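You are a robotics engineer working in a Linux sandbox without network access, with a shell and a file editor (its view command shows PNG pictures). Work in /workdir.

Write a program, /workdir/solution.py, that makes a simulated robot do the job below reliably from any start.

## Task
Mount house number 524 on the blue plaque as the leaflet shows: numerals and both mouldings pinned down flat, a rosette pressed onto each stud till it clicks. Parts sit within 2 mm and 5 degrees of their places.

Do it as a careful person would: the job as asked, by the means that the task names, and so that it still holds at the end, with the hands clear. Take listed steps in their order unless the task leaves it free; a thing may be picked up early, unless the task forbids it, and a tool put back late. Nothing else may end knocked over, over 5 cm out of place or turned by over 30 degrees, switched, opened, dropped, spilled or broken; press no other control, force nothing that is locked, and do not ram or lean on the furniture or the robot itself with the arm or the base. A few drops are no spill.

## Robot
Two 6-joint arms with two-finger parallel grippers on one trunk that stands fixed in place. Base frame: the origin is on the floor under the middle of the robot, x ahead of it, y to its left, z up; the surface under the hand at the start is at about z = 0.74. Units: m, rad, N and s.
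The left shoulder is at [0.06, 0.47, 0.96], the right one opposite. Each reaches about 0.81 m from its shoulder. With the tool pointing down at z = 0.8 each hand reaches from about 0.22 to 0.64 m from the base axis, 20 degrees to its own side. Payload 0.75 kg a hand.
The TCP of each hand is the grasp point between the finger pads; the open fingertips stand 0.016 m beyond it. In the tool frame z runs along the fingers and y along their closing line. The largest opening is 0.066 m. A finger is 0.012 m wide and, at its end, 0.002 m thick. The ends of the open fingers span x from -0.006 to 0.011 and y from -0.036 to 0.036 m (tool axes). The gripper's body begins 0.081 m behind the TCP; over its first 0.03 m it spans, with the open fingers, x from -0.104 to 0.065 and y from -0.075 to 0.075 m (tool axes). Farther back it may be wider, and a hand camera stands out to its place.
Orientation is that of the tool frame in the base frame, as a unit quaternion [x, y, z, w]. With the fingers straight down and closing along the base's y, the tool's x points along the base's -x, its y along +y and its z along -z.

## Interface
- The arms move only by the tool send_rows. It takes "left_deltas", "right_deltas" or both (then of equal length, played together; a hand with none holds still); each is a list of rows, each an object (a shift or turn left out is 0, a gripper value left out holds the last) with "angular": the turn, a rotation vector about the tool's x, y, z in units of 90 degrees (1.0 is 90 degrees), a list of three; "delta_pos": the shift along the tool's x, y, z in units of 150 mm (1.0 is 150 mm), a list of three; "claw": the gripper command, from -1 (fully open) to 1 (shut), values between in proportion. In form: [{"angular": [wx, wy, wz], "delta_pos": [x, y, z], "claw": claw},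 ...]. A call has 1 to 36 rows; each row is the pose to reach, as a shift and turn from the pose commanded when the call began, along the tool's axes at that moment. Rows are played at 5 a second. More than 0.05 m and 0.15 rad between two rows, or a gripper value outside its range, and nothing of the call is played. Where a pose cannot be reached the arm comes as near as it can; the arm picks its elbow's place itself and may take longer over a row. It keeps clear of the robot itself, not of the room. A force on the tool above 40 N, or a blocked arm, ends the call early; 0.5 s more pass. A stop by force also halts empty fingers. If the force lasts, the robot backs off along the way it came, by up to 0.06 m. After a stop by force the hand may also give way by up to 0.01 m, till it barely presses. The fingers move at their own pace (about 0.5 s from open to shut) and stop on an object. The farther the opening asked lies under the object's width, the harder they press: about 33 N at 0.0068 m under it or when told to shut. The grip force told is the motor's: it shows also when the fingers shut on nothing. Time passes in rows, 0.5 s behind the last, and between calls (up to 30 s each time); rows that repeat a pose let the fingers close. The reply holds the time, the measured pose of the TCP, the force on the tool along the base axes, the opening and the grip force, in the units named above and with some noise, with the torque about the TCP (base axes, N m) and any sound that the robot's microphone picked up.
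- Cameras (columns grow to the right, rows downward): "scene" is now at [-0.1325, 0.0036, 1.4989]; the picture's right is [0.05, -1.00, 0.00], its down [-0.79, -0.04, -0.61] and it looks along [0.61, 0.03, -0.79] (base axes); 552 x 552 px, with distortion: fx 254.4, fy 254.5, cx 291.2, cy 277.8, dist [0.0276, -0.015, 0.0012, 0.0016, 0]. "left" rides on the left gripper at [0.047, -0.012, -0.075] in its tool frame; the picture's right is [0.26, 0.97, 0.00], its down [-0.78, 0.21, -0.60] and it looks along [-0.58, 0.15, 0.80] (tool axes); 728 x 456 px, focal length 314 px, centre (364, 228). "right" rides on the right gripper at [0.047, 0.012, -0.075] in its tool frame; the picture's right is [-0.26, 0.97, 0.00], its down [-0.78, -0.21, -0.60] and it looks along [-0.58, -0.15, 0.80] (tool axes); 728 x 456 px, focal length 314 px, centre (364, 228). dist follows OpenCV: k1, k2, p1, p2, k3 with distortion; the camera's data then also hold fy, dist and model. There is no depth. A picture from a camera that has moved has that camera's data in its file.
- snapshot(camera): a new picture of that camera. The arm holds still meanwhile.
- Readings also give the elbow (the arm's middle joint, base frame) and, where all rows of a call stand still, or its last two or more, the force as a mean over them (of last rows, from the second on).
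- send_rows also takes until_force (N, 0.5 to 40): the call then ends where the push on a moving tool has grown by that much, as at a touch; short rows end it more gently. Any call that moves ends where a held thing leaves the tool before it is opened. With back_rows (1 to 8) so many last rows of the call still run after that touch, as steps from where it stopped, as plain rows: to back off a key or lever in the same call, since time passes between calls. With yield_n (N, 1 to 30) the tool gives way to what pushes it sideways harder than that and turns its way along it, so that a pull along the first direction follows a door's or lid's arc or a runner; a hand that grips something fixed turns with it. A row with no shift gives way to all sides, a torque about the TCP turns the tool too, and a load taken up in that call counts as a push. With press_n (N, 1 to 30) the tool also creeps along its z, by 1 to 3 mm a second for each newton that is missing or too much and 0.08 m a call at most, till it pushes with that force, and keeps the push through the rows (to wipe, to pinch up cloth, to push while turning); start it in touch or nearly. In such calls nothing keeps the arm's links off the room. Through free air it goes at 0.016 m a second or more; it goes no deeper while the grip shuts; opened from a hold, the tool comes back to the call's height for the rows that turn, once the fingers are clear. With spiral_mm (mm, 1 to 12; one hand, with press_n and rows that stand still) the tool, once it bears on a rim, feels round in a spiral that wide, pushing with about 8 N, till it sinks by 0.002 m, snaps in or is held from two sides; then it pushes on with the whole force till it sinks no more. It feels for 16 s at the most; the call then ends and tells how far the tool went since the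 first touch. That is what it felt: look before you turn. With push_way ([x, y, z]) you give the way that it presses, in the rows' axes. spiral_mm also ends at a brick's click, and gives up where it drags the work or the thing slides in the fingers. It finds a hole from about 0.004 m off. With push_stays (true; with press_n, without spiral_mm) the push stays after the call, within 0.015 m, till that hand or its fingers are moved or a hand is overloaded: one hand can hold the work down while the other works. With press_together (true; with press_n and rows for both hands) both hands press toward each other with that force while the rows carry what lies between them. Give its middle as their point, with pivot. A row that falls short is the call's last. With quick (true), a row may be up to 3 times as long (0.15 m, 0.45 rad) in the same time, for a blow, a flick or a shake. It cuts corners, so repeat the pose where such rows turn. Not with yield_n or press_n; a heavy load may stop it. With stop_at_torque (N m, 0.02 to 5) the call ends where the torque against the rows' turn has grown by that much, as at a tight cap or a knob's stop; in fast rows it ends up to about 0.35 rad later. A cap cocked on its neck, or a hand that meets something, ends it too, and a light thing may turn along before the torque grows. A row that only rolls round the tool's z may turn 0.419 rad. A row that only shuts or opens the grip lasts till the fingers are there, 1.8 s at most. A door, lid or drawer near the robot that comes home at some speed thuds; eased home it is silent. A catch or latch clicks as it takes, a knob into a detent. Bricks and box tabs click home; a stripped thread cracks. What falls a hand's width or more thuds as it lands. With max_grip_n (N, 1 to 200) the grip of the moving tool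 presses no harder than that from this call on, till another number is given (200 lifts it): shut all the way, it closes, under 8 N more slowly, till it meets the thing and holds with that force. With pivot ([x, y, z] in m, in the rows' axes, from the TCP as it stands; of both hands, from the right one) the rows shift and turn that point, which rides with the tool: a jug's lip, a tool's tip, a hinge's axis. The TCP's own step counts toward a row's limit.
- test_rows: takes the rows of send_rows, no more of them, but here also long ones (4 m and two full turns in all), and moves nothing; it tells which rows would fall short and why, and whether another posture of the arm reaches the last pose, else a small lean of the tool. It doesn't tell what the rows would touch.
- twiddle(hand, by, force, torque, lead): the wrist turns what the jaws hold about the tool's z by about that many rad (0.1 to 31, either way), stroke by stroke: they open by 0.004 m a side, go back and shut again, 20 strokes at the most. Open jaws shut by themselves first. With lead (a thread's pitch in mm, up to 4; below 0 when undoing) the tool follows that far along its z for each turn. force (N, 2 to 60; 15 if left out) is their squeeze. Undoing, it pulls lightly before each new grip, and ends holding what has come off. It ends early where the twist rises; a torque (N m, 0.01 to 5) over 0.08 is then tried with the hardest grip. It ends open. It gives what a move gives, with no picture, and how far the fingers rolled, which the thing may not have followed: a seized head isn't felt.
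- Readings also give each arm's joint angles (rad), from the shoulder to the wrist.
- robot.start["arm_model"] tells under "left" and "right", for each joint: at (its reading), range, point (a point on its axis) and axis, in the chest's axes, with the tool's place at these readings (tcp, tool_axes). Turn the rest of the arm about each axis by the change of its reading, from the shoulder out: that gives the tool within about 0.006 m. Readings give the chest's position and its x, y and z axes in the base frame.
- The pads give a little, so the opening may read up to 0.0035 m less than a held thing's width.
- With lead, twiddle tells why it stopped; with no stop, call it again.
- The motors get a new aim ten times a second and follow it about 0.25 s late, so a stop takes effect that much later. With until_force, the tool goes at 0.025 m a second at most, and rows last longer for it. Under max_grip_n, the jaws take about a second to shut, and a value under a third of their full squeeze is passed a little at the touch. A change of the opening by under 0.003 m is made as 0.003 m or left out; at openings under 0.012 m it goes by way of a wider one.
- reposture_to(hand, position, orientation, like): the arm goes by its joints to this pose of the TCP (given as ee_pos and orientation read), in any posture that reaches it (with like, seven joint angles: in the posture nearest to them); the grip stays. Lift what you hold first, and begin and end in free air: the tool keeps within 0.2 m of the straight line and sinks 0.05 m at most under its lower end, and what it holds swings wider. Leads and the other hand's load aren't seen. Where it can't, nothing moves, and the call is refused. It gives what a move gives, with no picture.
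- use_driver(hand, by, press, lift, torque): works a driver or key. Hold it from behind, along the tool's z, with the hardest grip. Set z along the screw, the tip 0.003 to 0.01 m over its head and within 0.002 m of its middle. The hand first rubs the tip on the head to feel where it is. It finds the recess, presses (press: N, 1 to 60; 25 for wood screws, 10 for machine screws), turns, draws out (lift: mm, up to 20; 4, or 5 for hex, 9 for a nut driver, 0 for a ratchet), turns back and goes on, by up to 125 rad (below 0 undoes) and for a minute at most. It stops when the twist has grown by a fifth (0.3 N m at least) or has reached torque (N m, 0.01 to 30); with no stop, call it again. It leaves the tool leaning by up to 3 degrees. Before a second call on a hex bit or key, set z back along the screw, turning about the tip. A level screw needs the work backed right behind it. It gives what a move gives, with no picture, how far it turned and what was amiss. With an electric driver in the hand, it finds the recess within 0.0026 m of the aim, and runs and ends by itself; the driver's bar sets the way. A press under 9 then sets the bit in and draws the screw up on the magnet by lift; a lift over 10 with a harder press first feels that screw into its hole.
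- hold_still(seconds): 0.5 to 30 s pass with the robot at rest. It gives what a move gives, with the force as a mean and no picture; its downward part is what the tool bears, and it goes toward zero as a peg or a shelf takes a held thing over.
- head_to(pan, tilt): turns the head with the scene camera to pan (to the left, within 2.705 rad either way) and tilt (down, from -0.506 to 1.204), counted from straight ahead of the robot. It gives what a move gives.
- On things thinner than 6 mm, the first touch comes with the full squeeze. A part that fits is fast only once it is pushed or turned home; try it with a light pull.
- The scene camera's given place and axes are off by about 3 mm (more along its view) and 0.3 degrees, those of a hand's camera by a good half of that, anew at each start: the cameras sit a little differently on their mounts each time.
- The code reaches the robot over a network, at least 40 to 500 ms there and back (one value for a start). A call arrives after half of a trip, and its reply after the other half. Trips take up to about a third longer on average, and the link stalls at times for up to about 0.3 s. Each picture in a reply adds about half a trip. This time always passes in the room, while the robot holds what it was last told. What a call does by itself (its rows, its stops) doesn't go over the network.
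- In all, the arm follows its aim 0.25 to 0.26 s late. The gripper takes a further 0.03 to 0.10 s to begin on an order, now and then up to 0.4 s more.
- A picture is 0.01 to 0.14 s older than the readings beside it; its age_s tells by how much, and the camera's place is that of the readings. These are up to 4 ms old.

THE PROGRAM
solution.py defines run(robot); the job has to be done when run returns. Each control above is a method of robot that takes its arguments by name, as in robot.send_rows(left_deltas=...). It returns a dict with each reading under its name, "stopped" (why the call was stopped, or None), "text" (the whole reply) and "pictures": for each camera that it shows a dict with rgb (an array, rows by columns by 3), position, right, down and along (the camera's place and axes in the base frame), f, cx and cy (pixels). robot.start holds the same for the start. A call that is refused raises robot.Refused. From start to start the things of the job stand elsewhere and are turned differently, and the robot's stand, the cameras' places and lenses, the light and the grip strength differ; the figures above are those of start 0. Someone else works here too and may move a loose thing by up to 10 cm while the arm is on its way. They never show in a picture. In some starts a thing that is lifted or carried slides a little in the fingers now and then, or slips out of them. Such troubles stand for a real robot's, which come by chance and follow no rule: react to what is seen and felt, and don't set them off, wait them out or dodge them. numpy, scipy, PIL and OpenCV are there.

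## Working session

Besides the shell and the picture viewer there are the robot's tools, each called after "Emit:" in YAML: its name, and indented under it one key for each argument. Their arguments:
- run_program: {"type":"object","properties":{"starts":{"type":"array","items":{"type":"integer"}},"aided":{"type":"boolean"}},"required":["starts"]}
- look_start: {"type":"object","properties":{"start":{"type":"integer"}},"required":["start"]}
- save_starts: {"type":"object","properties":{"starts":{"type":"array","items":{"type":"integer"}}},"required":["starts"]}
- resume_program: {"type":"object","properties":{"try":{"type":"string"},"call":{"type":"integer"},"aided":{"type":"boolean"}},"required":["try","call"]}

Start 0 reads:
t: 0.0
left_ee_pos: [0.3445, 0.0748, 1.0035]
left_orientation: [0.002, 1.0, 0.007, -0.004]
left_contact_force: [1.6, -0.8, 0.6]
left_ft_torque: [0.04, 0.05, -0.02]
left_finger_gap: 0.0661
left_grasp_force: 0.1
left_joint angles: [0.948, 0.475, 0.0, 1.084, -0.002, 1.599, 0.942]
left_elbow: [0.1712, 0.316, 1.2001]
right_ee_pos: [0.4393, -0.339, 1.0537]
right_orientation: [-0.001, 1.0, -0.002, -0.006]
right_contact_force: [-1.0, -0.2, -0.3]
right_ft_torque: [0.01, -0.01, 0.0]
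right_finger_gap: 0.0661
right_grasp_force: 0.0
right_joint angles: [0.332, 0.15, 0.0, 1.4, 0.002, 1.604, 0.328]
right_elbow: [0.158, -0.4358, 1.248]
chest position: [0.0, 0.0001, 0.96]
chest axes: [[1.0, 0.0, 0.0], [0.0, 1.0, 0.0], [0.0, 0.0, 1.0]]
head pan, tilt: [0.049, 0.916]
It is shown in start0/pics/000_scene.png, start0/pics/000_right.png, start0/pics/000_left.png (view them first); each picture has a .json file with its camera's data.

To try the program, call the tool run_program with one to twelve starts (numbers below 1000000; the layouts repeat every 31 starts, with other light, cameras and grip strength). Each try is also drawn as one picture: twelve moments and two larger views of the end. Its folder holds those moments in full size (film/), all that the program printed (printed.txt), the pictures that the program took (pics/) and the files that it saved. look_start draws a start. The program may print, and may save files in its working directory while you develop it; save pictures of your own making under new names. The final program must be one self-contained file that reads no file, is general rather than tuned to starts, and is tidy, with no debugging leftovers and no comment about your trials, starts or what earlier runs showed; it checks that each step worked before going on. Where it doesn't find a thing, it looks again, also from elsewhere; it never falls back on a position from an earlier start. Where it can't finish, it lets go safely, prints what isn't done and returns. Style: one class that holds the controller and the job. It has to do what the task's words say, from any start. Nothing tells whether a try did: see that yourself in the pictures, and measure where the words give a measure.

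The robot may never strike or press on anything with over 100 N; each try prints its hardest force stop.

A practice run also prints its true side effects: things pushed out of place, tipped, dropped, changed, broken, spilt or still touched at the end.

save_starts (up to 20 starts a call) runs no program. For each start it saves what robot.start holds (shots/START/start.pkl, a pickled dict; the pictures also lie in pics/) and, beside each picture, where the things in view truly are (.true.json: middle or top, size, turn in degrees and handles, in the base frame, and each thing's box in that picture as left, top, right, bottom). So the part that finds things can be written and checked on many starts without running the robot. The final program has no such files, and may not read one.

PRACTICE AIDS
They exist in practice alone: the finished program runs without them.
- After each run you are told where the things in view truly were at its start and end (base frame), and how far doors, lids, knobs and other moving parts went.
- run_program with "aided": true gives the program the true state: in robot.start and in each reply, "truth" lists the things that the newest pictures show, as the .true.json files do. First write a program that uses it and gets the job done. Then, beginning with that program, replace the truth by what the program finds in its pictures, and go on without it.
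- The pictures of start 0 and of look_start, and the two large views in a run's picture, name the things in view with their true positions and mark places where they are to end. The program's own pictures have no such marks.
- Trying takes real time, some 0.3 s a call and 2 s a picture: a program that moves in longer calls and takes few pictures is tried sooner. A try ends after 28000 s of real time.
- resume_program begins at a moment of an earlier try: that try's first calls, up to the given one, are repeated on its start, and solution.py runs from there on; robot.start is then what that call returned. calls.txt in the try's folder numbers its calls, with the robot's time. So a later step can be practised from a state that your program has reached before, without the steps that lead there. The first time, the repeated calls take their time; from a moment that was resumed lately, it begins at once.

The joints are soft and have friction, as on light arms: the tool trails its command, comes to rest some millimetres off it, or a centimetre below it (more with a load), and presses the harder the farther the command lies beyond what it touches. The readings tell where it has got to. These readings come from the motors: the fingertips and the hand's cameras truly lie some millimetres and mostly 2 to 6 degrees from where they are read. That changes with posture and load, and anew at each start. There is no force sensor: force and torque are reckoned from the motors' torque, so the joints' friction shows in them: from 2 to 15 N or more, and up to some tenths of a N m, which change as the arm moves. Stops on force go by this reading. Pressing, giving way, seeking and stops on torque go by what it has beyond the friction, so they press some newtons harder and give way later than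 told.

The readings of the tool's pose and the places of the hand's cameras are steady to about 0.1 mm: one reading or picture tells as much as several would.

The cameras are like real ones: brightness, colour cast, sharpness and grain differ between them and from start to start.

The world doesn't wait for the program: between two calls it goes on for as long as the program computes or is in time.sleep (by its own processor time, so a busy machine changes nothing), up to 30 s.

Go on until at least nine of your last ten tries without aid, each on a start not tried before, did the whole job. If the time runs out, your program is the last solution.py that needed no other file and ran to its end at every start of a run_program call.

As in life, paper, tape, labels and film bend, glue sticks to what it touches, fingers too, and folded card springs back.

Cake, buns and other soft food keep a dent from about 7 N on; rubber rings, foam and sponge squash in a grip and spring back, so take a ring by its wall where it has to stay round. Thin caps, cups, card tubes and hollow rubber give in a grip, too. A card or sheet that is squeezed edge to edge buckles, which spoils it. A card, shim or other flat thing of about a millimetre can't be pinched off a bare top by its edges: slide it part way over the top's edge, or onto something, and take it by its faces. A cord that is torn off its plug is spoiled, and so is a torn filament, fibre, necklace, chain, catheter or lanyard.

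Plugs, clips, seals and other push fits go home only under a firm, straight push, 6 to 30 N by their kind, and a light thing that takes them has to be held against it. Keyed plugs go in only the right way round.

```bash
cd /workdir; ls -laR . | head -60; nproc; free -g; python3 -c "import cv2, scipy, numpy; print(cv2.__version__, scipy.__version__, numpy.__version__)"; for f in start0/pics/*.json; do echo $f; cat $f; echo; done
```

```text
.:
total 16
drwxr-xr-x  4 agent agent 4096 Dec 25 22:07 .
drwxr-xr-x 22 root  root  4096 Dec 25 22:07 ..
drwxr-xr-x  2 agent agent 4096 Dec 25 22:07 pics
drwxr-xr-x  3 agent agent 4096 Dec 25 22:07 start0

./pics:
total 8
drwxr-xr-x 2 agent agent 4096 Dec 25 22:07 .
drwxr-xr-x 4 agent agent 4096 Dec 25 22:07 ..

./start0:
total 12
drwxr-xr-x 3 agent agent 4096 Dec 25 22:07 .
drwxr-xr-x 4 agent agent 4096 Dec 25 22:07 ..
drwxr-xr-x 2 agent agent 4096 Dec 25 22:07 pics

./start0/pics:
total 1136
drwxr-xr-x 2 agent agent   4096 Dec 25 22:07 .
drwxr-xr-x 3 agent agent   4096 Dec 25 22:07 ..
-rw-r--r-- 1 agent agent    198 Jan  1  1970 000_left.json
-rw-r--r-- 1 agent agent 374263 Jan  1  1970 000_left.png
-rw-r--r-- 1 agent agent    201 Jan  1  1970 000_right.json
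-rw-r--r-- 1 agent agent 435384 Jan  1  1970 000_right.png
-rw-r--r-- 1 agent agent    276 Jan  1  1970 000_scene.json
-rw-r--r-- 1 agent agent 327554 Jan  1  1970 000_scene.png
2
               total        used        free      shared  buff/cache   available
Mem:               3           0           3           0           0           3
Swap:              0           0           0
4.12.0 1.16.1 2.3.5
start0/pics/000_left.json
{"position": [0.2979, 0.0608, 1.0787], "right": [-0.2513, 0.9677, 0.0152], "down": [0.7807, 0.1934, 0.5943], "along": [0.5723, 0.1612, -0.8041], "f": 314.1, "cx": 364.0, "cy": 228.0, "age_s": 0.049}
start0/pics/000_right.json
{"position": [0.3934, -0.3267, 1.1299], "right": [0.2541, 0.9672, -0.0052], "down": [0.7828, -0.2024, 0.5884], "along": [0.5681, -0.1537, -0.8086], "f": 314.1, "cx": 364.0, "cy": 228.0, "age_s": 0.045}
start0/pics/000_scene.json
{"position": [-0.1325, 0.0036, 1.4989], "right": [0.0484, -0.9988, 0.0], "down": [-0.7924, -0.0384, -0.6089], "along": [0.6081, 0.0295, -0.7933], "f": 254.4, "cx": 291.2, "cy": 277.8, "fy": 254.5, "dist": [0.0276, -0.015, 0.0012, 0.0016, 0], "model": "radial", "age_s": 0.039}
```

View /workdir/start0/pics/000_scene.png

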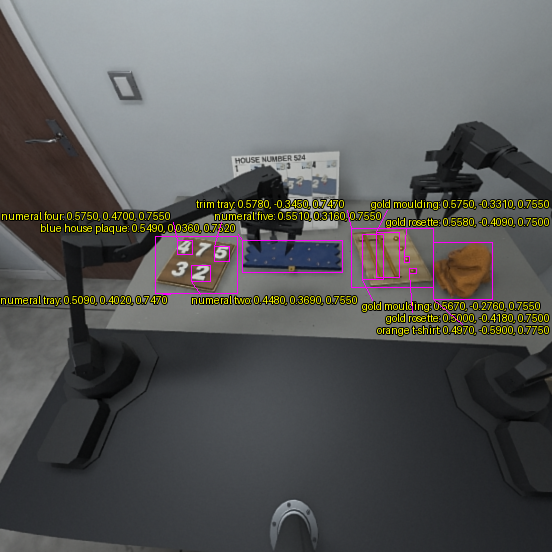

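View /workdir/start0/pics/000_left.png

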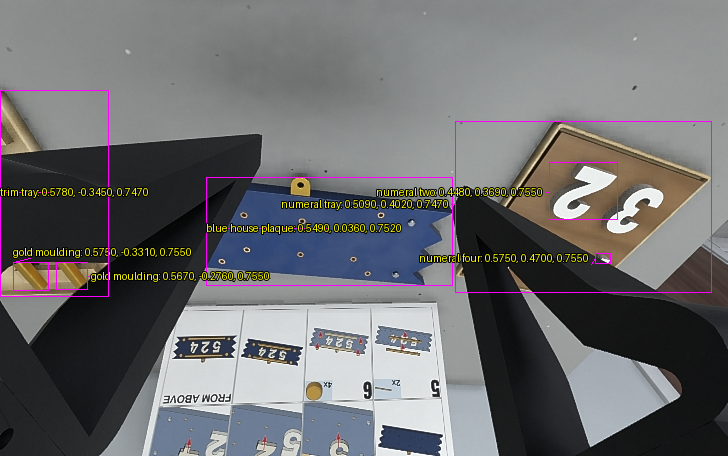

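View /workdir/start0/pics/000_right.png

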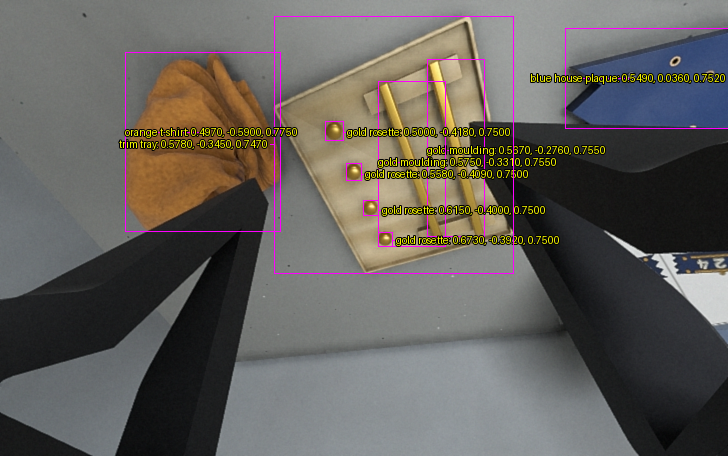

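Emit:
save_starts:
  starts: [0,1,2,3,4,5,6,7,8,9,10,11,12,13,14,15,16,17,18,19]

```text
shots/0: start.pkl, pics/000_scene.true.json, pics/000_right.true.json, pics/000_left.true.json
shots/1: start.pkl, pics/000_scene.true.json, pics/000_right.true.json, pics/000_left.true.json
shots/2: start.pkl, pics/000_scene.true.json, pics/000_right.true.json, pics/000_left.true.json
shots/3: start.pkl, pics/000_scene.true.json, pics/000_right.true.json, pics/000_left.true.json
shots/4: start.pkl, pics/000_scene.true.json, pics/000_right.true.json, pics/000_left.true.json
shots/5: start.pkl, pics/000_scene.true.json, pics/000_right.true.json, pics/000_left.true.json
shots/6: start.pkl, pics/000_scene.true.json, pics/000_right.true.json, pics/000_left.true.json
shots/7: start.pkl, pics/000_scene.true.json, pics/000_right.true.json, pics/000_left.true.json
shots/8: start.pkl, pics/000_scene.true.json, pics/000_right.true.json, pics/000_left.true.json
shots/9: start.pkl, pics/000_scene.true.json, pics/000_right.true.json, pics/000_left.true.json
shots/10: start.pkl, pics/000_scene.true.json, pics/000_right.true.json, pics/000_left.true.json
shots/11: start.pkl, pics/000_scene.true.json, pics/000_right.true.json, pics/000_left.true.json
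shots/12: start.pkl, pics/000_scene.true.json, pics/000_right.true.json, pics/000_left.true.json
shots/13: start.pkl, pics/000_scene.true.json, pics/000_right.true.json, pics/000_left.true.json
shots/14: start.pkl, pics/000_scene.true.json, pics/000_right.true.json, pics/000_left.true.json
shots/15: start.pkl, pics/000_scene.true.json, pics/000_right.true.json, pics/000_left.true.json
shots/16: start.pkl, pics/000_scene.true.json, pics/000_right.true.json, pics/000_left.true.json
shots/17: start.pkl, pics/000_scene.true.json, pics/000_right.true.json, pics/000_left.true.json
shots/18: start.pkl, pics/000_scene.true.json, pics/000_right.true.json, pics/000_left.true.json
shots/19: start.pkl, pics/000_scene.true.json, pics/000_right.true.json, pics/000_left.true.json
```

Emit:
look_start:
  start: 1

```text
t: 0.0
left_ee_pos: [0.284, 0.0511, 1.0423]
left_orientation: [0.002, 1.0, 0.007, -0.003]
left_contact_force: [-0.8, 0.2, -0.1]
left_ft_torque: [-0.02, -0.01, -0.02]
left_finger_gap: 0.0659
left_grasp_force: 0.1
left_joint angles: [1.08, 0.435, 0.0, 1.019, 0.0, 1.703, 1.075]
left_elbow: [0.1449, 0.3108, 1.2069]
right_ee_pos: [0.4823, -0.3537, 0.9957]
right_orientation: [-0.001, 1.0, -0.002, -0.008]
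right_contact_force: [0.7, 0.1, -0.1]
right_ft_torque: [0.01, -0.01, 0.03]
right_finger_gap: 0.0659
right_grasp_force: 0.1
right_joint angles: [0.269, 0.291, 0.0, 1.396, 0.0, 1.471, 0.265]
right_elbow: [0.198, -0.4319, 1.23]
chest position: [0.0001, 0.0, 0.9598]
chest axes: [[1.0, 0.0, 0.0], [0.0, 1.0, 0.0], [0.0, 0.0, 1.0]]
head pan, tilt: [-0.003, 0.808]
pictures: runs/002_start1/pics/000_scene.png, runs/002_start1/pics/000_right.png, runs/002_start1/pics/000_left.png
```

```bash
cd /workdir; ls shots/0 shots/0/pics; cat shots/0/pics/000_scene.true.json; echo; cat shots/0/pics/000_left.true.json; echo; python3 -c "
import pickle, numpy as np
s=pickle.load(open('shots/0/start.pkl','rb'))
for k,v in s.items():
    if k=='pictures':
        for c,p in v.items(): print(c,{a:(b if a!='rgb' else b.shape) for a,b in p.items()})
    else: print(k, v)
"
```

```text
shots/0:
pics
start.pkl

shots/0/pics:
000_left.json
000_left.png
000_left.true.json
000_right.json
000_right.png
000_right.true.json
000_scene.json
000_scene.png
000_scene.true.json
{"time_s": 0.0, "things": [{"name": "blue house plaque", "centre": [0.549, 0.036, 0.752], "size": [0.38, 0.154, 0.024], "yaw": 90.0, "tilt": 0, "foot_top_z": [0.74, 0.764], "box": [242, 240, 342, 272]}, {"name": "numeral five", "centre": [0.551, 0.316, 0.755], "size": [0.047, 0.068, 0.02], "yaw": -99.0, "tilt": 0, "foot_top_z": [0.745, 0.765], "box": [214, 246, 229, 261]}, {"name": "numeral two", "centre": [0.448, 0.369, 0.755], "size": [0.047, 0.068, 0.02], "yaw": -99.0, "tilt": 0, "foot_top_z": [0.745, 0.765], "box": [191, 265, 210, 281]}, {"name": "numeral four", "centre": [0.575, 0.47, 0.755], "size": [0.047, 0.068, 0.02], "yaw": -99.0, "tilt": 0, "foot_top_z": [0.745, 0.765], "box": [177, 240, 192, 254]}, {"name": "gold moulding",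 "centre": [0.567, -0.276, 0.755], "size": [0.23, 0.012, 0.02], "yaw": 9.0, "tilt": 0, "foot_top_z": [0.745, 0.765], "box": [362, 234, 383, 279]}, {"name": "gold moulding", "centre": [0.575, -0.331, 0.755], "size": [0.23, 0.012, 0.02], "yaw": 9.0, "tilt": 0, "foot_top_z": [0.745, 0.765], "box": [376, 232, 399, 277]}, {"name": "gold rosette", "centre": [0.5, -0.418, 0.75], "size": [0.02, 0.02, 0.012], "yaw": 99.0, "tilt": 0, "foot_top_z": [0.744, 0.756], "box": [409, 268, 416, 273]}, {"name": "gold rosette", "centre": [0.558, -0.409, 0.75], "size": [0.02, 0.02, 0.012], "yaw": 99.0, "tilt": 0, "foot_top_z": [0.744, 0.756], "box": [404, 256, 409, 262]}, {"name": "gold rosette", "centre": [0.615, -0.4, 0.75], "size": [0.02, 0.02, 0.012], "yaw": 99.0, "tilt": 0, "foot_top_z": [0.744, 0.756]}, {"name": "gold rosette", "centre": [0.673, -0.392, 0.75], "size": [0.02, 0.02, 0.012], "yaw": 99.0, "tilt": 0, "foot_top_z": [0.744, 0.756]}, {"name": "trim tray", "centre": [0.578, -0.345, 0.747], "size": [0.23, 0.28, 0.015], "yaw": -81.0, "tilt": 0, "foot_top_z": [0.74, 0.754], "box": [351, 228, 433, 287]}, {"name": "orange t-shirt", "centre": [0.497, -0.59, 0.775], "corners": [[0.388, -0.522, 0.744], [0.469, -0.69, 0.746], [0.599, -0.653, 0.747], [0.535, -0.505, 0.75]], "top_z": 0.867, "own_corners": [[0.416, -0.585, 0.742], [0.492, -0.567, 0.741], [0.513, -0.688, 0.741], [0.436, -0.517, 0.743]], "lies_open": 0.17, "neck": [0.589, -0.643, 0.742], "box": [433, 242, 492, 299]}, {"name": "numeral tray", "centre": [0.509, 0.402, 0.747], "size": [0.23, 0.24, 0.015], "yaw": -99.0, "tilt": 0, "foot_top_z": [0.74, 0.754], "box": [155, 236, 237, 293]}]}
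{"time_s": 0.0, "things": [{"name": "blue house plaque", "centre": [0.549, 0.036, 0.752], "size": [0.38, 0.154, 0.024], "yaw": 90.0, "tilt": 0, "foot_top_z": [0.74, 0.764], "box": [206, 177, 452, 285]}, {"name": "numeral five", "centre": [0.551, 0.316, 0.755], "size": [0.047, 0.068, 0.02], "yaw": -99.0, "tilt": 0, "foot_top_z": [0.745, 0.765]}, {"name": "numeral two", "centre": [0.448, 0.369, 0.755], "size": [0.047, 0.068, 0.02], "yaw": -99.0, "tilt": 0, "foot_top_z": [0.745, 0.765], "box": [549, 162, 617, 219]}, {"name": "numeral four", "centre": [0.575, 0.47, 0.755], "size": [0.047, 0.068, 0.02], "yaw": -99.0, "tilt": 0, "foot_top_z": [0.745, 0.765], "box": [595, 253, 610, 263]}, {"name": "gold moulding", "centre": [0.567, -0.276, 0.755], "size": [0.23, 0.012, 0.02], "yaw": 9.0, "tilt": 0, "foot_top_z": [0.745, 0.765], "box": [56, 262, 87, 289]}, {"name": "gold moulding", "centre": [0.575, -0.331, 0.755], "size": [0.23, 0.012, 0.02], "yaw": 9.0, "tilt": 0, "foot_top_z": [0.745, 0.765], "box": [13, 262, 48, 290]}, {"name": "gold rosette", "centre": [0.5, -0.418, 0.75], "size": [0.02, 0.02, 0.012], "yaw": 99.0, "tilt": 0, "foot_top_z": [0.744, 0.756]}, {"name": "gold rosette", "centre": [0.558, -0.409, 0.75], "size": [0.02, 0.02, 0.012], "yaw": 99.0, "tilt": 0, "foot_top_z": [0.744, 0.756]}, {"name": "gold rosette", "centre": [0.615, -0.4, 0.75], "size": [0.02, 0.02, 0.012], "yaw": 99.0, "tilt": 0, "foot_top_z": [0.744, 0.756]}, {"name": "gold rosette", "centre": [0.673, -0.392, 0.75], "size": [0.02, 0.02, 0.012], "yaw": 99.0, "tilt": 0, "foot_top_z": [0.744, 0.756]}, {"name": "trim tray", "centre": [0.578, -0.345, 0.747], "size": [0.23, 0.28, 0.015], "yaw": -81.0, "tilt": 0, "foot_top_z": [0.74, 0.754], "box": [0, 90, 108, 296]}, {"name": "orange t-shirt", "centre": [0.497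, -0.59, 0.775], "corners": [[0.388, -0.522, 0.744], [0.469, -0.69, 0.746], [0.599, -0.653, 0.747], [0.535, -0.505, 0.75]], "top_z": 0.867, "own_corners": [[0.416, -0.585, 0.742], [0.492, -0.567, 0.741], [0.513, -0.688, 0.741], [0.436, -0.517, 0.743]], "lies_open": 0.17, "neck": [0.589, -0.643, 0.742]}, {"name": "numeral tray", "centre": [0.509, 0.402, 0.747], "size": [0.23, 0.24, 0.015], "yaw": -99.0, "tilt": 0, "foot_top_z": [0.74, 0.754], "box": [455, 121, 711, 292]}]}
stopped None
text t: 0.0
left_ee_pos: [0.3445, 0.0748, 1.0035]
left_orientation: [0.002, 1.0, 0.007, -0.004]
left_contact_force: [1.6, -0.8, 0.6]
left_ft_torque: [0.04, 0.05, -0.02]
left_finger_gap: 0.0661
left_grasp_force: 0.1
left_joint angles: [0.948, 0.475, 0.0, 1.084, -0.002, 1.599, 0.942]
left_elbow: [0.1712, 0.316, 1.2001]
right_ee_pos: [0.4393, -0.339, 1.0537]
right_orientation: [-0.001, 1.0, -0.002, -0.006]
right_contact_force: [-1.0, -0.2, -0.3]
right_ft_torque: [0.01, -0.01, 0.0]
right_finger_gap: 0.0661
right_grasp_force: 0.0
right_joint angles: [0.332, 0.15, 0.0, 1.4, 0.002, 1.604, 0.328]
right_elbow: [0.158, -0.4358, 1.248]
chest position: [0.0, 0.0001, 0.96]
chest axes: [[1.0, 0.0, 0.0], [0.0, 1.0, 0.0], [0.0, 0.0, 1.0]]
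head pan, tilt: [0.049, 0.916]
t 0.0
left_ee_pos [0.3445, 0.0748, 1.0035]
left_orientation [0.002, 1.0, 0.007, -0.004]
left_contact_force [1.6, -0.8, 0.6]
left_ft_torque [0.04, 0.05, -0.02]
left_finger_gap 0.0661
left_grasp_force 0.1
left_joint angles [0.948, 0.475, 0.0, 1.084, -0.002, 1.599, 0.942]
left_elbow [0.1712, 0.316, 1.2001]
right_ee_pos [0.4393, -0.339, 1.0537]
right_orientation [-0.001, 1.0, -0.002, -0.006]
right_contact_force [-1.0, -0.2, -0.3]
right_ft_torque [0.01, -0.01, 0.0]
right_finger_gap 0.0661
right_grasp_force 0.0
right_joint angles [0.332, 0.15, 0.0, 1.4, 0.002, 1.604, 0.328]
right_elbow [0.158, -0.4358, 1.248]
chest position [0.0, 0.0001, 0.96]
chest axes [[1.0, 0.0, 0.0], [0.0, 1.0, 0.0], [0.0, 0.0, 1.0]]
head pan, tilt [0.049, 0.916]
scene {'position': array([-0.1325,  0.0036,  1.4989]), 'right': array([ 0.0484, -0.9988,  0.    ]), 'down': array([-0.7924, -0.0384, -0.6089]), 'along': array([ 0.6081,  0.0295, -0.7933]), 'f': 254.4, 'cx': 291.2, 'cy': 277.8, 'fy': 254.5, 'dist': array([ 0.0276, -0.015 ,  0.0012,  0.0016,  0.    ]), 'model': 'radial', 'age_s': 0.039, 'rgb': (552, 552, 3)}
right {'position': array([ 0.3934, -0.3267,  1.1299]), 'right': array([ 0.2541,  0.9672, -0.0052]), 'down': array([ 0.7828, -0.2024,  0.5884]), 'along': array([ 0.5681, -0.1537, -0.8086]), 'f': 314.1, 'cx': 364.0, 'cy': 228.0, 'age_s': 0.045, 'rgb': (456, 728, 3)}
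left {'position': array([0.2979, 0.0608, 1.0787]), 'right': array([-0.2513,  0.9677,  0.0152]), 'down': array([0.7807, 0.1934, 0.5943]), 'along': array([ 0.5723,  0.1612, -0.8041]), 'f': 314.1, 'cx': 364.0, 'cy': 228.0, 'age_s': 0.049, 'rgb': (456, 728, 3)}
arm_model {'left': {'at': [0.94754, 0.47456, 0.0, 1.08385, -0.00105, 1.59907, 0.94265], 'range': [[-3.05433, 3.05433], [-1.81514, 1.22173], [0.0, 0.0], [0.03491, 3.10669], [-3.05433, 3.05433], [-1.8326, 2.19911], [-3.05433, 3.05433]], 'point': [[0.06, 0.47, -0.048], [0.06, 0.47, 0.0], [0.06, 0.47, 0.0], [0.1709, 0.3157, 0.2396], [0.2876, 0.1533, 0.2421], [0.346, 0.0721, 0.2433], [0.3451, 0.0735, 0.1386]], 'axis': [[0.0, 0.0, -1.0], [0.812, 0.5836, 0.0], [0.0, 0.0, 0.0], [0.812, 0.5836, 0.0], [-0.5836, 0.812, -0.0123], [0.812, 0.5836, 0.001], [0.0085, -0.0136, 0.9999]], 'slides': [False, False, False, False, False, False, False], 'tcp': [0.3444, 0.0748, 0.0436], 'tool_axes': [[-1.0, 0.0041, 0.0078], [0.0043, 0.9999, 0.0136], [-0.0077, 0.0136, -0.9999]]}, 'right': {'at': [0.33179, 0.15097, 0.0, 1.40063, 0.00157, 1.60378, 0.32865], 'range': [[-3.05433, 3.05433], [-1.81514, 1.22173], [0.0, 0.0], [0.03491, 3.10669], [-3.05433, 3.05433], [-1.8326, 2.19911], [-3.05433, 3.05433]], 'point': [[0.06, -0.47, -0.0481], [0.06, -0.47, 0.0], [0.06, -0.47, 0.0], [0.1583, -0.4361, 0.2876], [0.3474, -0.371, 0.2915], [0.4419, -0.3384, 0.2934], [0.4405, -0.3387, 0.1887]], 'axis': [[0.0, 0.0, 1.0], [-0.3258, 0.9455, 0.0], [0.0, 0.0, 0.0], [-0.3258, 0.9455, 0.0], [0.9453, 0.3257, 0.0194], [-0.3258, 0.9454, 0.0016], [-0.0135, -0.003, -0.9999]], 'slides': [False, False, False, False, False, False, False], 'tcp': [0.4393, -0.339, 0.0937], 'tool_axes': [[-0.9999, -0.0024, 0.0127], [-0.0025, 1.0, -0.003], [-0.0127, -0.003, -0.9999]]}}
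```

View /workdir/runs/002_start1/pics/000_scene.png

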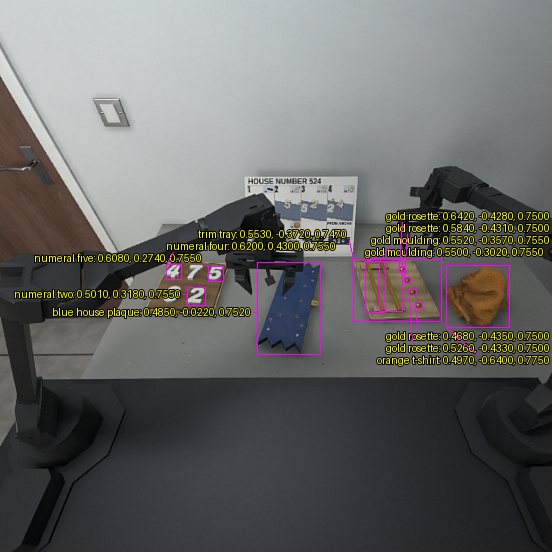

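Emit:
save_starts:
  starts: [20,21,22,23,24,25,26,27,28,29,30,31,32,33,34,35,36,37,38,39]

```text
shots/20: start.pkl, pics/000_scene.true.json, pics/000_right.true.json, pics/000_left.true.json
shots/21: start.pkl, pics/000_scene.true.json, pics/000_right.true.json, pics/000_left.true.json
shots/22: start.pkl, pics/000_scene.true.json, pics/000_right.true.json, pics/000_left.true.json
shots/23: start.pkl, pics/000_scene.true.json, pics/000_right.true.json, pics/000_left.true.json
shots/24: start.pkl, pics/000_scene.true.json, pics/000_right.true.json, pics/000_left.true.json
shots/25: start.pkl, pics/000_scene.true.json, pics/000_right.true.json, pics/000_left.true.json
shots/26: start.pkl, pics/000_scene.true.json, pics/000_right.true.json, pics/000_left.true.json
shots/27: start.pkl, pics/000_scene.true.json, pics/000_right.true.json, pics/000_left.true.json
shots/28: start.pkl, pics/000_scene.true.json, pics/000_right.true.json, pics/000_left.true.json
shots/29: start.pkl, pics/000_scene.true.json, pics/000_right.true.json, pics/000_left.true.json
shots/30: start.pkl, pics/000_scene.true.json, pics/000_right.true.json, pics/000_left.true.json
shots/31: start.pkl, pics/000_scene.true.json, pics/000_right.true.json, pics/000_left.true.json
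shots/32: start.pkl, pics/000_scene.true.json, pics/000_right.true.json, pics/000_left.true.json
shots/33: start.pkl, pics/000_scene.true.json, pics/000_right.true.json, pics/000_left.true.json
shots/34: start.pkl, pics/000_scene.true.json, pics/000_right.true.json, pics/000_left.true.json
shots/35: start.pkl, pics/000_scene.true.json, pics/000_right.true.json, pics/000_left.true.json
shots/36: start.pkl, pics/000_scene.true.json, pics/000_right.true.json, pics/000_left.true.json
shots/37: start.pkl, pics/000_scene.true.json, pics/000_right.true.json, pics/000_left.true.json
shots/38: start.pkl, pics/000_scene.true.json, pics/000_right.true.json, pics/000_left.true.json
shots/39: start.pkl, pics/000_scene.true.json, pics/000_right.true.json, pics/000_left.true.json
```

```bash
cd /workdir; mkdir -p tmp; cat > tmp/ov.py <<'E'
import pickle, json, numpy as np, cv2, glob
ims=[]
for s in range(40):
    st=pickle.load(open(f'shots/{s}/start.pkl','rb'))
    im=st['pictures']['scene']['rgb']
    ims.append(im)
    th={}
    for c in ['scene','left','right']:
        for t in json.load(open(f'shots/{s}/pics/000_{c}.true.json'))['things']:
            th[(t['name'],tuple(t['centre']))]=t
    print(s, st['head pan, tilt'], st['left_ee_pos'], st['right_ee_pos'], st['chest position'], im.shape, st['pictures']['left']['rgb'].shape, st['pictures']['left']['f'])
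    print('    ', '; '.join(f"{k[0].replace('numeral ','').replace('gold ','').replace('blue house ','')} {k[1][0]},{k[1][1]},{k[1][2]} {t.get('yaw')}" for k,t in th.items() if 'rosette' not in k[0]))
for j in range(2):
    rows=[]
    for r in range(5):
        rows.append(np.hstack([cv2.putText(cv2.resize(ims[j*20+r*4+c][120:380,90:510],None,fx=1.15,fy=1.15),str(j*20+r*4+c),(5,20),0,0.7,(255,0,0),2) for c in range(4)]))
    cv2.imwrite(f'tmp/ov{j}.png',np.vstack(rows)[:,:,::-1])
E
python3 tmp/ov.py
```

```text
0 [0.049, 0.916] [0.3445, 0.0748, 1.0035] [0.4393, -0.339, 1.0537] [0.0, 0.0001, 0.96] (552, 552, 3) (456, 728, 3) 314.1
     plaque 0.549,0.036,0.752 90.0; five 0.551,0.316,0.755 -99.0; two 0.448,0.369,0.755 -99.0; four 0.575,0.47,0.755 -99.0; moulding 0.567,-0.276,0.755 9.0; moulding 0.575,-0.331,0.755 9.0; trim tray 0.578,-0.345,0.747 -81.0; orange t-shirt 0.497,-0.59,0.775 None; tray 0.509,0.402,0.747 -99.0
1 [-0.003, 0.808] [0.284, 0.0511, 1.0423] [0.4823, -0.3537, 0.9957] [0.0001, 0.0, 0.9598] (552, 552, 3) (456, 728, 3) 314.1
     plaque 0.485,-0.022,0.752 167.0; five 0.608,0.274,0.755 -94.0; two 0.501,0.318,0.755 -94.0; four 0.62,0.43,0.755 -94.0; moulding 0.55,-0.302,0.755 2.0; moulding 0.552,-0.357,0.755 2.0; trim tray 0.553,-0.372,0.747 -88.0; orange t-shirt 0.497,-0.64,0.775 None
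2 [-0.016, 0.902] [0.2738, 0.0918, 1.0682] [0.3755, -0.2449, 1.0415] [-0.0001, -0.0, 0.9599] (552, 552, 3) (456, 728, 3) 314.1
     plaque 0.441,0.062,0.752 144.0; five 0.571,0.343,0.755 -93.0; two 0.463,0.385,0.755 -93.0; four 0.58,0.499,0.755 -93.0; moulding 0.567,-0.208,0.755 -5.0; moulding 0.561,-0.263,0.755 -5.0; trim tray 0.56,-0.278,0.747 -95.0; orange t-shirt 0.497,-0.54,0.775 None
3 [-0.019, 0.946] [0.2734, 0.0936, 1.0631] [0.3165, -0.1553, 1.059] [-0.0001, -0.0, 0.9598] (552, 552, 3) (456, 728, 3) 314.1
     plaque 0.521,0.086,0.752 -90.0; five 0.622,0.357,0.755 -84.0; two 0.508,0.381,0.755 -84.0; four 0.605,0.512,0.755 -84.0; moulding 0.577,-0.225,0.755 5.0; moulding 0.582,-0.28,0.755 5.0; trim tray 0.584,-0.295,0.747 -85.0
4 [-0.019, 0.714] [0.3505, 0.0377, 1.0314] [0.4645, -0.3824, 1.0332] [-0.0001, 0.0, 0.9602] (552, 552, 3) (456, 728, 3) 314.1
     plaque 0.54,-0.002,0.752 166.0; five 0.657,0.277,0.755 -72.0; two 0.541,0.278,0.755 -72.0; four 0.609,0.426,0.755 -72.0; moulding 0.59,-0.278,0.755 10.0; moulding 0.6,-0.332,0.755 10.0; trim tray 0.602,-0.347,0.747 -80.0; orange t-shirt 0.547,-0.64,0.775 None; three 0.515,0.357,0.755 -72.0
5 [-0.089, 0.892] [0.3511, 0.0175, 0.9538] [0.3592, -0.3513, 1.0223] [0.0, -0.0, 0.96] (552, 552, 3) (456, 728, 3) 314.1
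     plaque 0.489,-0.048,0.752 176.0; five 0.651,0.271,0.755 -80.0; two 0.536,0.288,0.755 -80.0; moulding 0.577,-0.3,0.755 13.0; moulding 0.589,-0.354,0.755 13.0; trim tray 0.593,-0.369,0.747 -77.0; orange t-shirt 0.547,-0.64,0.775 None; three 0.522,0.37,0.755 -80.0
6 [0.061, 0.764] [0.3395, 0.0941, 1.0035] [0.3757, -0.2535, 1.063] [0.0001, 0.0002, 0.9598] (552, 552, 3) (456, 728, 3) 314.1
     plaque 0.445,0.036,0.752 66.0; five 0.564,0.309,0.755 -90.0; two 0.454,0.345,0.755 -90.0; four 0.564,0.465,0.755 -90.0; moulding 0.599,-0.258,0.755 -6.0; moulding 0.593,-0.312,0.755 -6.0; trim tray 0.592,-0.327,0.747 -96.0; tray 0.509,0.387,0.747 -90.0; three 0.454,0.429,0.755 -90.0; seven 0.564,0.387,0.755 -90.0
7 [-0.026, 1.007] [0.3328, 0.1151, 0.9985] [0.3974, -0.2739, 1.0419] [-0.0, -0.0, 0.9601] (552, 552, 3) (456, 728, 3) 314.1
     plaque 0.468,0.045,0.752 -156.0; five 0.578,0.324,0.755 -106.0; two 0.482,0.389,0.755 -106.0; four 0.622,0.473,0.755 -106.0; moulding 0.517,-0.234,0.755 9.0; moulding 0.526,-0.289,0.755 9.0; trim tray 0.528,-0.303,0.747 -81.0; orange t-shirt 0.497,-0.59,0.775 None
8 [-0.009, 0.85] [0.3467, 0.0604, 0.9927] [0.3253, -0.2609, 1.0455] [0.0001, 0.0, 0.9601] (552, 552, 3) (456, 728, 3) 314.1
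     plaque 0.493,-0.024,0.752 145.0; five 0.583,0.266,0.755 -95.0; two 0.476,0.312,0.755 -95.0; four 0.597,0.422,0.755 -95.0; moulding 0.556,-0.278,0.755 5.0; moulding 0.561,-0.333,0.755 5.0; trim tray 0.563,-0.348,0.747 -85.0; tray 0.535,0.349,0.747 -95.0; three 0.484,0.396,0.755 -95.0; seven 0.59,0.344,0.755 -95.0
9 [0.159, 0.937] [0.3422, 0.0839, 0.9812] [0.4089, -0.2603, 1.0187] [0.0, 0.0002, 0.96] (552, 552, 3) (456, 728, 3) 314.1
     plaque 0.464,0.081,0.752 -128.0; five 0.598,0.337,0.755 -88.0; two 0.487,0.369,0.755 -88.0; four 0.593,0.493,0.755 -88.0; moulding 0.565,-0.223,0.755 -4.0; moulding 0.562,-0.278,0.755 -4.0; trim tray 0.561,-0.293,0.747 -94.0; orange t-shirt 0.497,-0.54,0.775 None
10 [0.037, 1.066] [0.3304, 0.1235, 0.9815] [0.3496, -0.2274, 1.0201] [0.0001, 0.0001, 0.96] (552, 552, 3) (456, 728, 3) 314.1
     plaque 0.458,0.094,0.752 143.0; five 0.602,0.338,0.755 -90.0; two 0.492,0.374,0.755 -90.0; four 0.602,0.494,0.755 -90.0; moulding 0.55,-0.232,0.755 5.0; moulding 0.555,-0.287,0.755 5.0; trim tray 0.556,-0.302,0.747 -85.0; orange t-shirt 0.497,-0.54,0.775 None; three 0.492,0.458,0.755 -90.0; tray 0.547,0.416,0.747 -90.0
11 [0.12, 1.056] [0.3351, 0.1115, 1.0383] [0.3523, -0.2249, 1.0792] [0.0, -0.0, 0.96] (552, 552, 3) (456, 728, 3) 314.1
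     plaque 0.444,0.066,0.752 11.0; five 0.587,0.373,0.755 -98.0; two 0.483,0.424,0.755 -98.0; four 0.609,0.527,0.755 -98.0; moulding 0.561,-0.218,0.755 9.0; moulding 0.569,-0.272,0.755 9.0; trim tray 0.571,-0.287,0.747 -81.0
12 [-0.147, 0.894] [0.3497, 0.0383, 0.9881] [0.3991, -0.3659, 1.0548] [-0.0, -0.0001, 0.9599] (552, 552, 3) (456, 728, 3) 314.1
     plaque 0.517,-0.022,0.752 -88.0; five 0.535,0.256,0.755 -114.0; two 0.449,0.333,0.755 -114.0; four 0.598,0.398,0.755 -114.0; moulding 0.591,-0.325,0.755 -12.0; moulding 0.58,-0.379,0.755 -12.0; trim tray 0.577,-0.393,0.747 -102.0; orange t-shirt 0.497,-0.64,0.775 None; tray 0.516,0.349,0.747 -114.0; seven 0.566,0.327,0.755 -114.0
13 [-0.077, 1.04] [0.3508, 0.0107, 0.953] [0.4352, -0.3604, 0.9868] [-0.0, 0.0001, 0.9598] (552, 552, 3) (456, 728, 3) 314.1
     plaque 0.457,-0.021,0.752 -161.0; five 0.585,0.243,0.755 -78.0; two 0.469,0.255,0.755 -78.0; four 0.552,0.396,0.755 -78.0; moulding 0.54,-0.332,0.755 10.0; moulding 0.549,-0.386,0.755 10.0; trim tray 0.551,-0.401,0.747 -80.0; orange t-shirt 0.497,-0.64,0.775 None; three 0.452,0.337,0.755 -78.0; tray 0.515,0.308,0.747 -78.0; seven 0.568,0.319,0.755 -78.0
14 [-0.091, 0.784] [0.3511, 0.011, 0.9528] [0.354, -0.2871, 1.0417] [-0.0001, -0.0, 0.9601] (552, 552, 3) (456, 728, 3) 314.1
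     plaque 0.505,-0.063,0.752 -56.0; five 0.539,0.215,0.755 -113.0; two 0.452,0.291,0.755 -113.0; four 0.6,0.358,0.755 -113.0; moulding 0.575,-0.372,0.755 0.0; moulding 0.575,-0.427,0.755 0.0; tray 0.519,0.308,0.747 -113.0; seven 0.57,0.287,0.755 -113.0; trim tray 0.575,-0.442,0.747 -90.0; three 0.485,0.368,0.755 -113.0
15 [0.068, 0.883] [0.3422, 0.084, 1.004] [0.3514, -0.2257, 1.0673] [-0.0, -0.0, 0.9599] (552, 552, 3) (456, 728, 3) 314.1
     plaque 0.472,0.12,0.752 -161.0; five 0.562,0.361,0.755 -97.0; two 0.456,0.409,0.755 -97.0; four 0.58,0.516,0.755 -97.0; moulding 0.579,-0.211,0.755 3.0; moulding 0.581,-0.266,0.755 3.0; trim tray 0.582,-0.281,0.747 -87.0
16 [0.084, 1.012] [0.3855, 0.1575, 0.9556] [0.3813, -0.1673, 0.9839] [-0.0001, 0.0, 0.9599] (552, 552, 3) (456, 728, 3) 314.1
     plaque 0.476,0.102,0.752 136.0; five 0.569,0.364,0.755 -92.0; two 0.46,0.404,0.755 -92.0; four 0.574,0.52,0.755 -92.0; moulding 0.581,-0.213,0.755 0.0; moulding 0.582,-0.268,0.755 0.0; trim tray 0.582,-0.283,0.747 -90.0; tray 0.516,0.444,0.747 -92.0; three 0.463,0.488,0.755 -92.0; seven 0.571,0.442,0.755 -92.0; house number leaflet 0.809,0.084,0.873 -93.0; orange t-shirt 0.497,-0.54,0.775 None
17 [-0.024, 0.709] [0.3515, 0.0098, 0.9532] [0.451, -0.3756, 1.0288] [-0.0, -0.0, 0.9598] (552, 552, 3) (456, 728, 3) 314.1
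     plaque 0.496,-0.097,0.752 163.0; five 0.531,0.165,0.755 -113.0; two 0.444,0.242,0.755 -113.0; four 0.593,0.308,0.755 -113.0; moulding 0.522,-0.33,0.755 10.0; moulding 0.531,-0.385,0.755 10.0; trim tray 0.534,-0.399,0.747 -80.0; tray 0.511,0.258,0.747 -113.0; seven 0.562,0.237,0.755 -113.0; three 0.477,0.319,0.755 -113.0; orange t-shirt 0.497,-0.69,0.775 None
18 [-0.007, 0.918] [0.2884, 0.0019, 1.045] [0.3652, -0.2575, 1.0116] [0.0, -0.0001, 0.9602] (552, 552, 3) (456, 728, 3) 314.1
     plaque 0.453,-0.015,0.752 -156.0; five 0.623,0.277,0.755 -81.0; two 0.508,0.296,0.755 -81.0; four 0.599,0.431,0.755 -81.0; moulding 0.547,-0.321,0.755 13.0; moulding 0.56,-0.375,0.755 13.0; trim tray 0.563,-0.389,0.747 -77.0
19 [-0.084, 1.045] [0.3478, 0.0532, 0.9973] [0.3226, -0.2661, 1.0578] [-0.0001, -0.0, 0.9599] (552, 552, 3) (456, 728, 3) 314.1
     plaque 0.481,-0.032,0.752 160.0; five 0.598,0.303,0.755 -85.0; two 0.485,0.329,0.755 -85.0; four 0.584,0.458,0.755 -85.0; moulding 0.576,-0.275,0.755 5.0; moulding 0.581,-0.33,0.755 5.0; trim tray 0.582,-0.345,0.747 -85.0; three 0.478,0.412,0.755 -85.0; tray 0.536,0.375,0.747 -85.0
20 [0.031, 0.829] [0.3519, -0.003, 0.9811] [0.4157, -0.3365, 0.9765] [0.0001, -0.0001, 0.96] (552, 552, 3) (456, 728, 3) 314.1
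     plaque 0.446,-0.101,0.752 174.0; five 0.615,0.22,0.755 -77.0; two 0.499,0.231,0.755 -77.0; four 0.581,0.372,0.755 -77.0; moulding 0.579,-0.308,0.755 5.0; moulding 0.584,-0.363,0.755 5.0; trim tray 0.585,-0.378,0.747 -85.0; orange t-shirt 0.497,-0.64,0.775 None; three 0.481,0.313,0.755 -77.0; tray 0.544,0.284,0.747 -77.0
21 [-0.126, 0.93] [0.3863, 0.6229, 0.9425] [0.3947, -0.4142, 1.0158] [-0.0001, 0.0001, 0.9601] (552, 552, 3) (456, 728, 3) 314.1
     plaque 0.551,-0.019,0.752 -93.0; five 0.564,0.229,0.755 -90.0; two 0.453,0.264,0.755 -90.0; four 0.563,0.385,0.755 -90.0; moulding 0.547,-0.325,0.755 10.0; moulding 0.557,-0.379,0.755 10.0; trim tray 0.559,-0.394,0.747 -80.0; three 0.453,0.348,0.755 -90.0; orange t-shirt 0.497,-0.64,0.775 None; tray 0.508,0.306,0.747 -90.0; seven 0.563,0.307,0.755 -90.0
22 [-0.096, 0.824] [0.3445, 0.0738, 1.0066] [0.4461, -0.3932, 0.9934] [0.0001, 0.0, 0.96] (552, 552, 3) (456, 728, 3) 314.1
     plaque 0.477,0.017,0.752 -158.0; five 0.585,0.253,0.755 -97.0; two 0.48,0.302,0.755 -97.0; four 0.604,0.407,0.755 -97.0; moulding 0.585,-0.305,0.755 1.0; moulding 0.586,-0.36,0.755 1.0; trim tray 0.586,-0.375,0.747 -89.0; orange t-shirt 0.497,-0.64,0.775 None; tray 0.54,0.337,0.747 -97.0; three 0.49,0.385,0.755 -97.0; seven 0.594,0.33,0.755 -97.0
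23 [-0.066, 0.983] [0.3507, 0.024, 0.9535] [0.3133, -0.3204, 1.0639] [0.0002, -0.0001, 0.9599] (552, 552, 3) (456, 728, 3) 314.1
     plaque 0.486,-0.064,0.752 177.0; five 0.554,0.254,0.755 -105.0; two 0.457,0.318,0.755 -105.0; four 0.595,0.404,0.755 -105.0; moulding 0.559,-0.311,0.755 9.0; moulding 0.568,-0.366,0.755 9.0; trim tray 0.57,-0.381,0.747 -81.0; tray 0.522,0.344,0.747 -105.0; seven 0.575,0.329,0.755 -105.0; three 0.48,0.399,0.755 -105.0
24 [-0.028, 0.873] [0.3484, 0.0513, 1.0336] [0.3608, -0.2087, 1.0437] [0.0, -0.0001, 0.9599] (552, 552, 3) (456, 728, 3) 314.1
     plaque 0.568,0.031,0.752 -92.0; five 0.615,0.308,0.755 -80.0; two 0.5,0.324,0.755 -80.0; four 0.588,0.461,0.755 -80.0; moulding 0.606,-0.281,0.755 -10.0; moulding 0.596,-0.335,0.755 -10.0; trim tray 0.593,-0.35,0.747 -100.0
25 [0.037, 0.965] [0.3502, 0.0322, 0.9939] [0.4664, -0.3524, 1.0231] [-0.0001, -0.0001, 0.96] (552, 552, 3) (456, 728, 3) 314.1
     plaque 0.46,0.041,0.752 150.0; five 0.597,0.272,0.755 -87.0; two 0.485,0.302,0.755 -87.0; four 0.588,0.428,0.755 -87.0; moulding 0.562,-0.311,0.755 -4.0; moulding 0.558,-0.366,0.755 -4.0; trim tray 0.557,-0.381,0.747 -94.0; orange t-shirt 0.497,-0.64,0.775 None; three 0.481,0.385,0.755 -87.0; tray 0.538,0.347,0.747 -87.0
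26 [0.007, 0.819] [0.3843, 0.1622, 0.9846] [0.308, -0.7359, 1.0635] [0.0, 0.0002, 0.9601] (552, 552, 3) (456, 728, 3) 314.1
     plaque 0.493,0.089,0.752 -161.0; five 0.641,0.354,0.755 -66.0; two 0.525,0.342,0.755 -66.0; four 0.576,0.497,0.755 -66.0; moulding 0.619,-0.17,0.755 6.0; moulding 0.625,-0.224,0.755 6.0; three 0.491,0.418,0.755 -66.0; tray 0.558,0.403,0.747 -66.0; seven 0.608,0.426,0.755 -66.0; orange t-shirt 0.547,-0.49,0.775 None
27 [0.031, 0.92] [0.2816, 0.0638, 1.0482] [0.3643, -0.2027, 1.044] [0.0001, -0.0, 0.96] (552, 552, 3) (456, 728, 3) 314.1
     plaque 0.493,0.054,0.752 19.0; five 0.592,0.322,0.755 -111.0; two 0.502,0.396,0.755 -111.0; four 0.648,0.468,0.755 -111.0; moulding 0.599,-0.28,0.755 2.0; moulding 0.601,-0.335,0.755 2.0; trim tray 0.602,-0.35,0.747 -88.0
28 [0.04, 0.81] [0.3509, 0.022, 0.9536] [0.3681, -0.3495, 1.063] [-0.0001, 0.0, 0.9598] (552, 552, 3) (456, 728, 3) 314.1
     plaque 0.502,-0.047,0.752 179.0; five 0.579,0.245,0.755 -88.0; two 0.468,0.276,0.755 -88.0; four 0.574,0.4,0.755 -88.0; moulding 0.574,-0.311,0.755 2.0; moulding 0.576,-0.366,0.755 2.0; trim tray 0.576,-0.381,0.747 -88.0; tray 0.522,0.32,0.747 -88.0; three 0.465,0.36,0.755 -88.0; seven 0.577,0.323,0.755 -88.0; orange t-shirt 0.497,-0.64,0.775 None
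29 [-0.061, 1.038] [0.3502, 0.0338, 0.9958] [0.334, -0.3254, 1.0576] [-0.0, -0.0001, 0.96] (552, 552, 3) (456, 728, 3) 314.1
     plaque 0.467,-0.07,0.752 -32.0; five 0.538,0.203,0.755 -114.0; two 0.452,0.281,0.755 -114.0; four 0.601,0.346,0.755 -114.0; moulding 0.597,-0.366,0.755 -6.0; moulding 0.591,-0.42,0.755 -6.0; tray 0.519,0.297,0.747 -114.0; seven 0.569,0.275,0.755 -114.0; trim tray 0.59,-0.435,0.747 -96.0; three 0.486,0.357,0.755 -114.0
30 [-0.119, 1.023] [0.2865, 0.034, 1.0642] [0.4114, -0.3816, 1.0842] [0.0002, 0.0001, 0.9599] (552, 552, 3) (456, 728, 3) 314.1
     plaque 0.486,-0.039,0.752 24.0; five 0.666,0.248,0.755 -88.0; two 0.554,0.279,0.755 -88.0; four 0.659,0.403,0.755 -88.0; moulding 0.607,-0.317,0.755 10.0; moulding 0.616,-0.372,0.755 10.0; trim tray 0.618,-0.386,0.747 -80.0; orange t-shirt 0.547,-0.64,0.775 None
31 [-0.009, 0.859] [0.3435, 0.0792, 0.9885] [0.3802, -0.2538, 1.0087] [-0.0001, -0.0002, 0.96] (552, 552, 3) (456, 728, 3) 314.1
     plaque 0.549,0.036,0.752 90.0; five 0.551,0.316,0.755 -99.0; two 0.448,0.369,0.755 -99.0; four 0.575,0.47,0.755 -99.0; moulding 0.567,-0.276,0.755 9.0; moulding 0.575,-0.331,0.755 9.0; trim tray 0.578,-0.345,0.747 -81.0; orange t-shirt 0.497,-0.59,0.775 None; tray 0.509,0.402,0.747 -99.0; seven 0.563,0.393,0.755 -99.0; three 0.461,0.452,0.755 -99.0
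32 [0.021, 0.74] [0.3806, 0.6346, 0.9441] [0.3499, -0.2975, 1.0852] [0.0, -0.0001, 0.9599] (552, 552, 3) (456, 728, 3) 314.1
     plaque 0.485,-0.022,0.752 167.0; five 0.608,0.274,0.755 -94.0; two 0.501,0.318,0.755 -94.0; four 0.62,0.43,0.755 -94.0; moulding 0.55,-0.302,0.755 2.0; moulding 0.552,-0.357,0.755 2.0; three 0.507,0.402,0.755 -94.0; tray 0.559,0.356,0.747 -94.0; trim tray 0.553,-0.372,0.747 -88.0; seven 0.614,0.352,0.755 -94.0
33 [0.141, 0.768] [0.3416, 0.0876, 1.037] [0.3429, -0.2393, 1.0827] [0.0003, -0.0, 0.96] (552, 552, 3) (456, 728, 3) 314.1
     plaque 0.441,0.062,0.752 144.0; five 0.571,0.343,0.755 -93.0; two 0.463,0.385,0.755 -93.0; four 0.579,0.499,0.755 -93.0; moulding 0.567,-0.208,0.755 -5.0; moulding 0.561,-0.263,0.755 -5.0; trim tray 0.56,-0.278,0.747 -95.0
34 [-0.105, 0.836] [0.3328, 0.1181, 0.9877] [0.3162, -0.1562, 1.0543] [0.0001, 0.0001, 0.9598] (552, 552, 3) (456, 728, 3) 314.1
     plaque 0.521,0.086,0.752 -90.0; five 0.622,0.357,0.755 -84.0; two 0.508,0.381,0.755 -84.0; four 0.605,0.512,0.755 -84.0; moulding 0.577,-0.225,0.755 5.0; moulding 0.582,-0.28,0.755 5.0; trim tray 0.584,-0.295,0.747 -85.0; three 0.499,0.465,0.755 -84.0
35 [-0.11, 0.864] [0.3429, 0.0827, 0.9962] [0.3805, -0.2749, 0.9795] [-0.0001, 0.0, 0.9598] (552, 552, 3) (456, 728, 3) 314.1
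     plaque 0.54,-0.002,0.752 166.0; five 0.657,0.277,0.755 -72.0; two 0.541,0.278,0.755 -72.0; four 0.609,0.426,0.755 -72.0; moulding 0.59,-0.278,0.755 10.0; moulding 0.6,-0.332,0.755 10.0; trim tray 0.602,-0.347,0.747 -80.0; three 0.515,0.357,0.755 -72.0; tray 0.58,0.334,0.747 -72.0
36 [-0.045, 0.813] [0.2828, 0.0569, 1.0773] [0.3434, -0.3008, 1.0021] [-0.0, 0.0, 0.96] (552, 552, 3) (456, 728, 3) 314.1
     plaque 0.489,-0.048,0.752 176.0; five 0.651,0.271,0.755 -80.0; two 0.536,0.288,0.755 -80.0; four 0.624,0.425,0.755 -80.0; moulding 0.577,-0.3,0.755 13.0; moulding 0.589,-0.354,0.755 13.0; trim tray 0.593,-0.369,0.747 -77.0
37 [0.108, 0.939] [0.3472, 0.0567, 0.9846] [0.4167, -0.3191, 1.0704] [0.0002, -0.0, 0.9601] (552, 552, 3) (456, 728, 3) 314.1
     plaque 0.445,0.036,0.752 66.0; five 0.564,0.309,0.755 -90.0; two 0.454,0.345,0.755 -90.0; four 0.564,0.465,0.755 -90.0; moulding 0.599,-0.258,0.755 -6.0; moulding 0.593,-0.312,0.755 -6.0; trim tray 0.592,-0.327,0.747 -96.0; orange t-shirt 0.497,-0.59,0.775 None; tray 0.509,0.387,0.747 -90.0; three 0.454,0.429,0.755 -90.0
38 [-0.016, 1.012] [0.2852, 0.0416, 1.0694] [0.4012, -0.2576, 1.0073] [0.0001, -0.0, 0.9598] (552, 552, 3) (456, 728, 3) 314.1
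     plaque 0.468,0.045,0.752 -156.0; five 0.578,0.324,0.755 -106.0; two 0.482,0.389,0.755 -106.0; four 0.622,0.473,0.755 -106.0; moulding 0.517,-0.234,0.755 9.0; moulding 0.526,-0.289,0.755 9.0; trim tray 0.528,-0.303,0.747 -81.0; orange t-shirt 0.497,-0.59,0.775 None
39 [0.058, 0.831] [0.3434, 0.0787, 1.0165] [0.3967, -0.3185, 1.0459] [-0.0002, -0.0002, 0.96] (552, 552, 3) (456, 728, 3) 314.1
     plaque 0.493,-0.024,0.752 145.0; five 0.583,0.266,0.755 -95.0; two 0.476,0.312,0.755 -95.0; four 0.597,0.422,0.755 -95.0; moulding 0.556,-0.278,0.755 5.0; moulding 0.561,-0.333,0.755 5.0; trim tray 0.563,-0.348,0.747 -85.0; tray 0.535,0.349,0.747 -95.0; three 0.484,0.396,0.755 -95.0; orange t-shirt 0.497,-0.64,0.775 None; seven 0.59,0.344,0.755 -95.0
```

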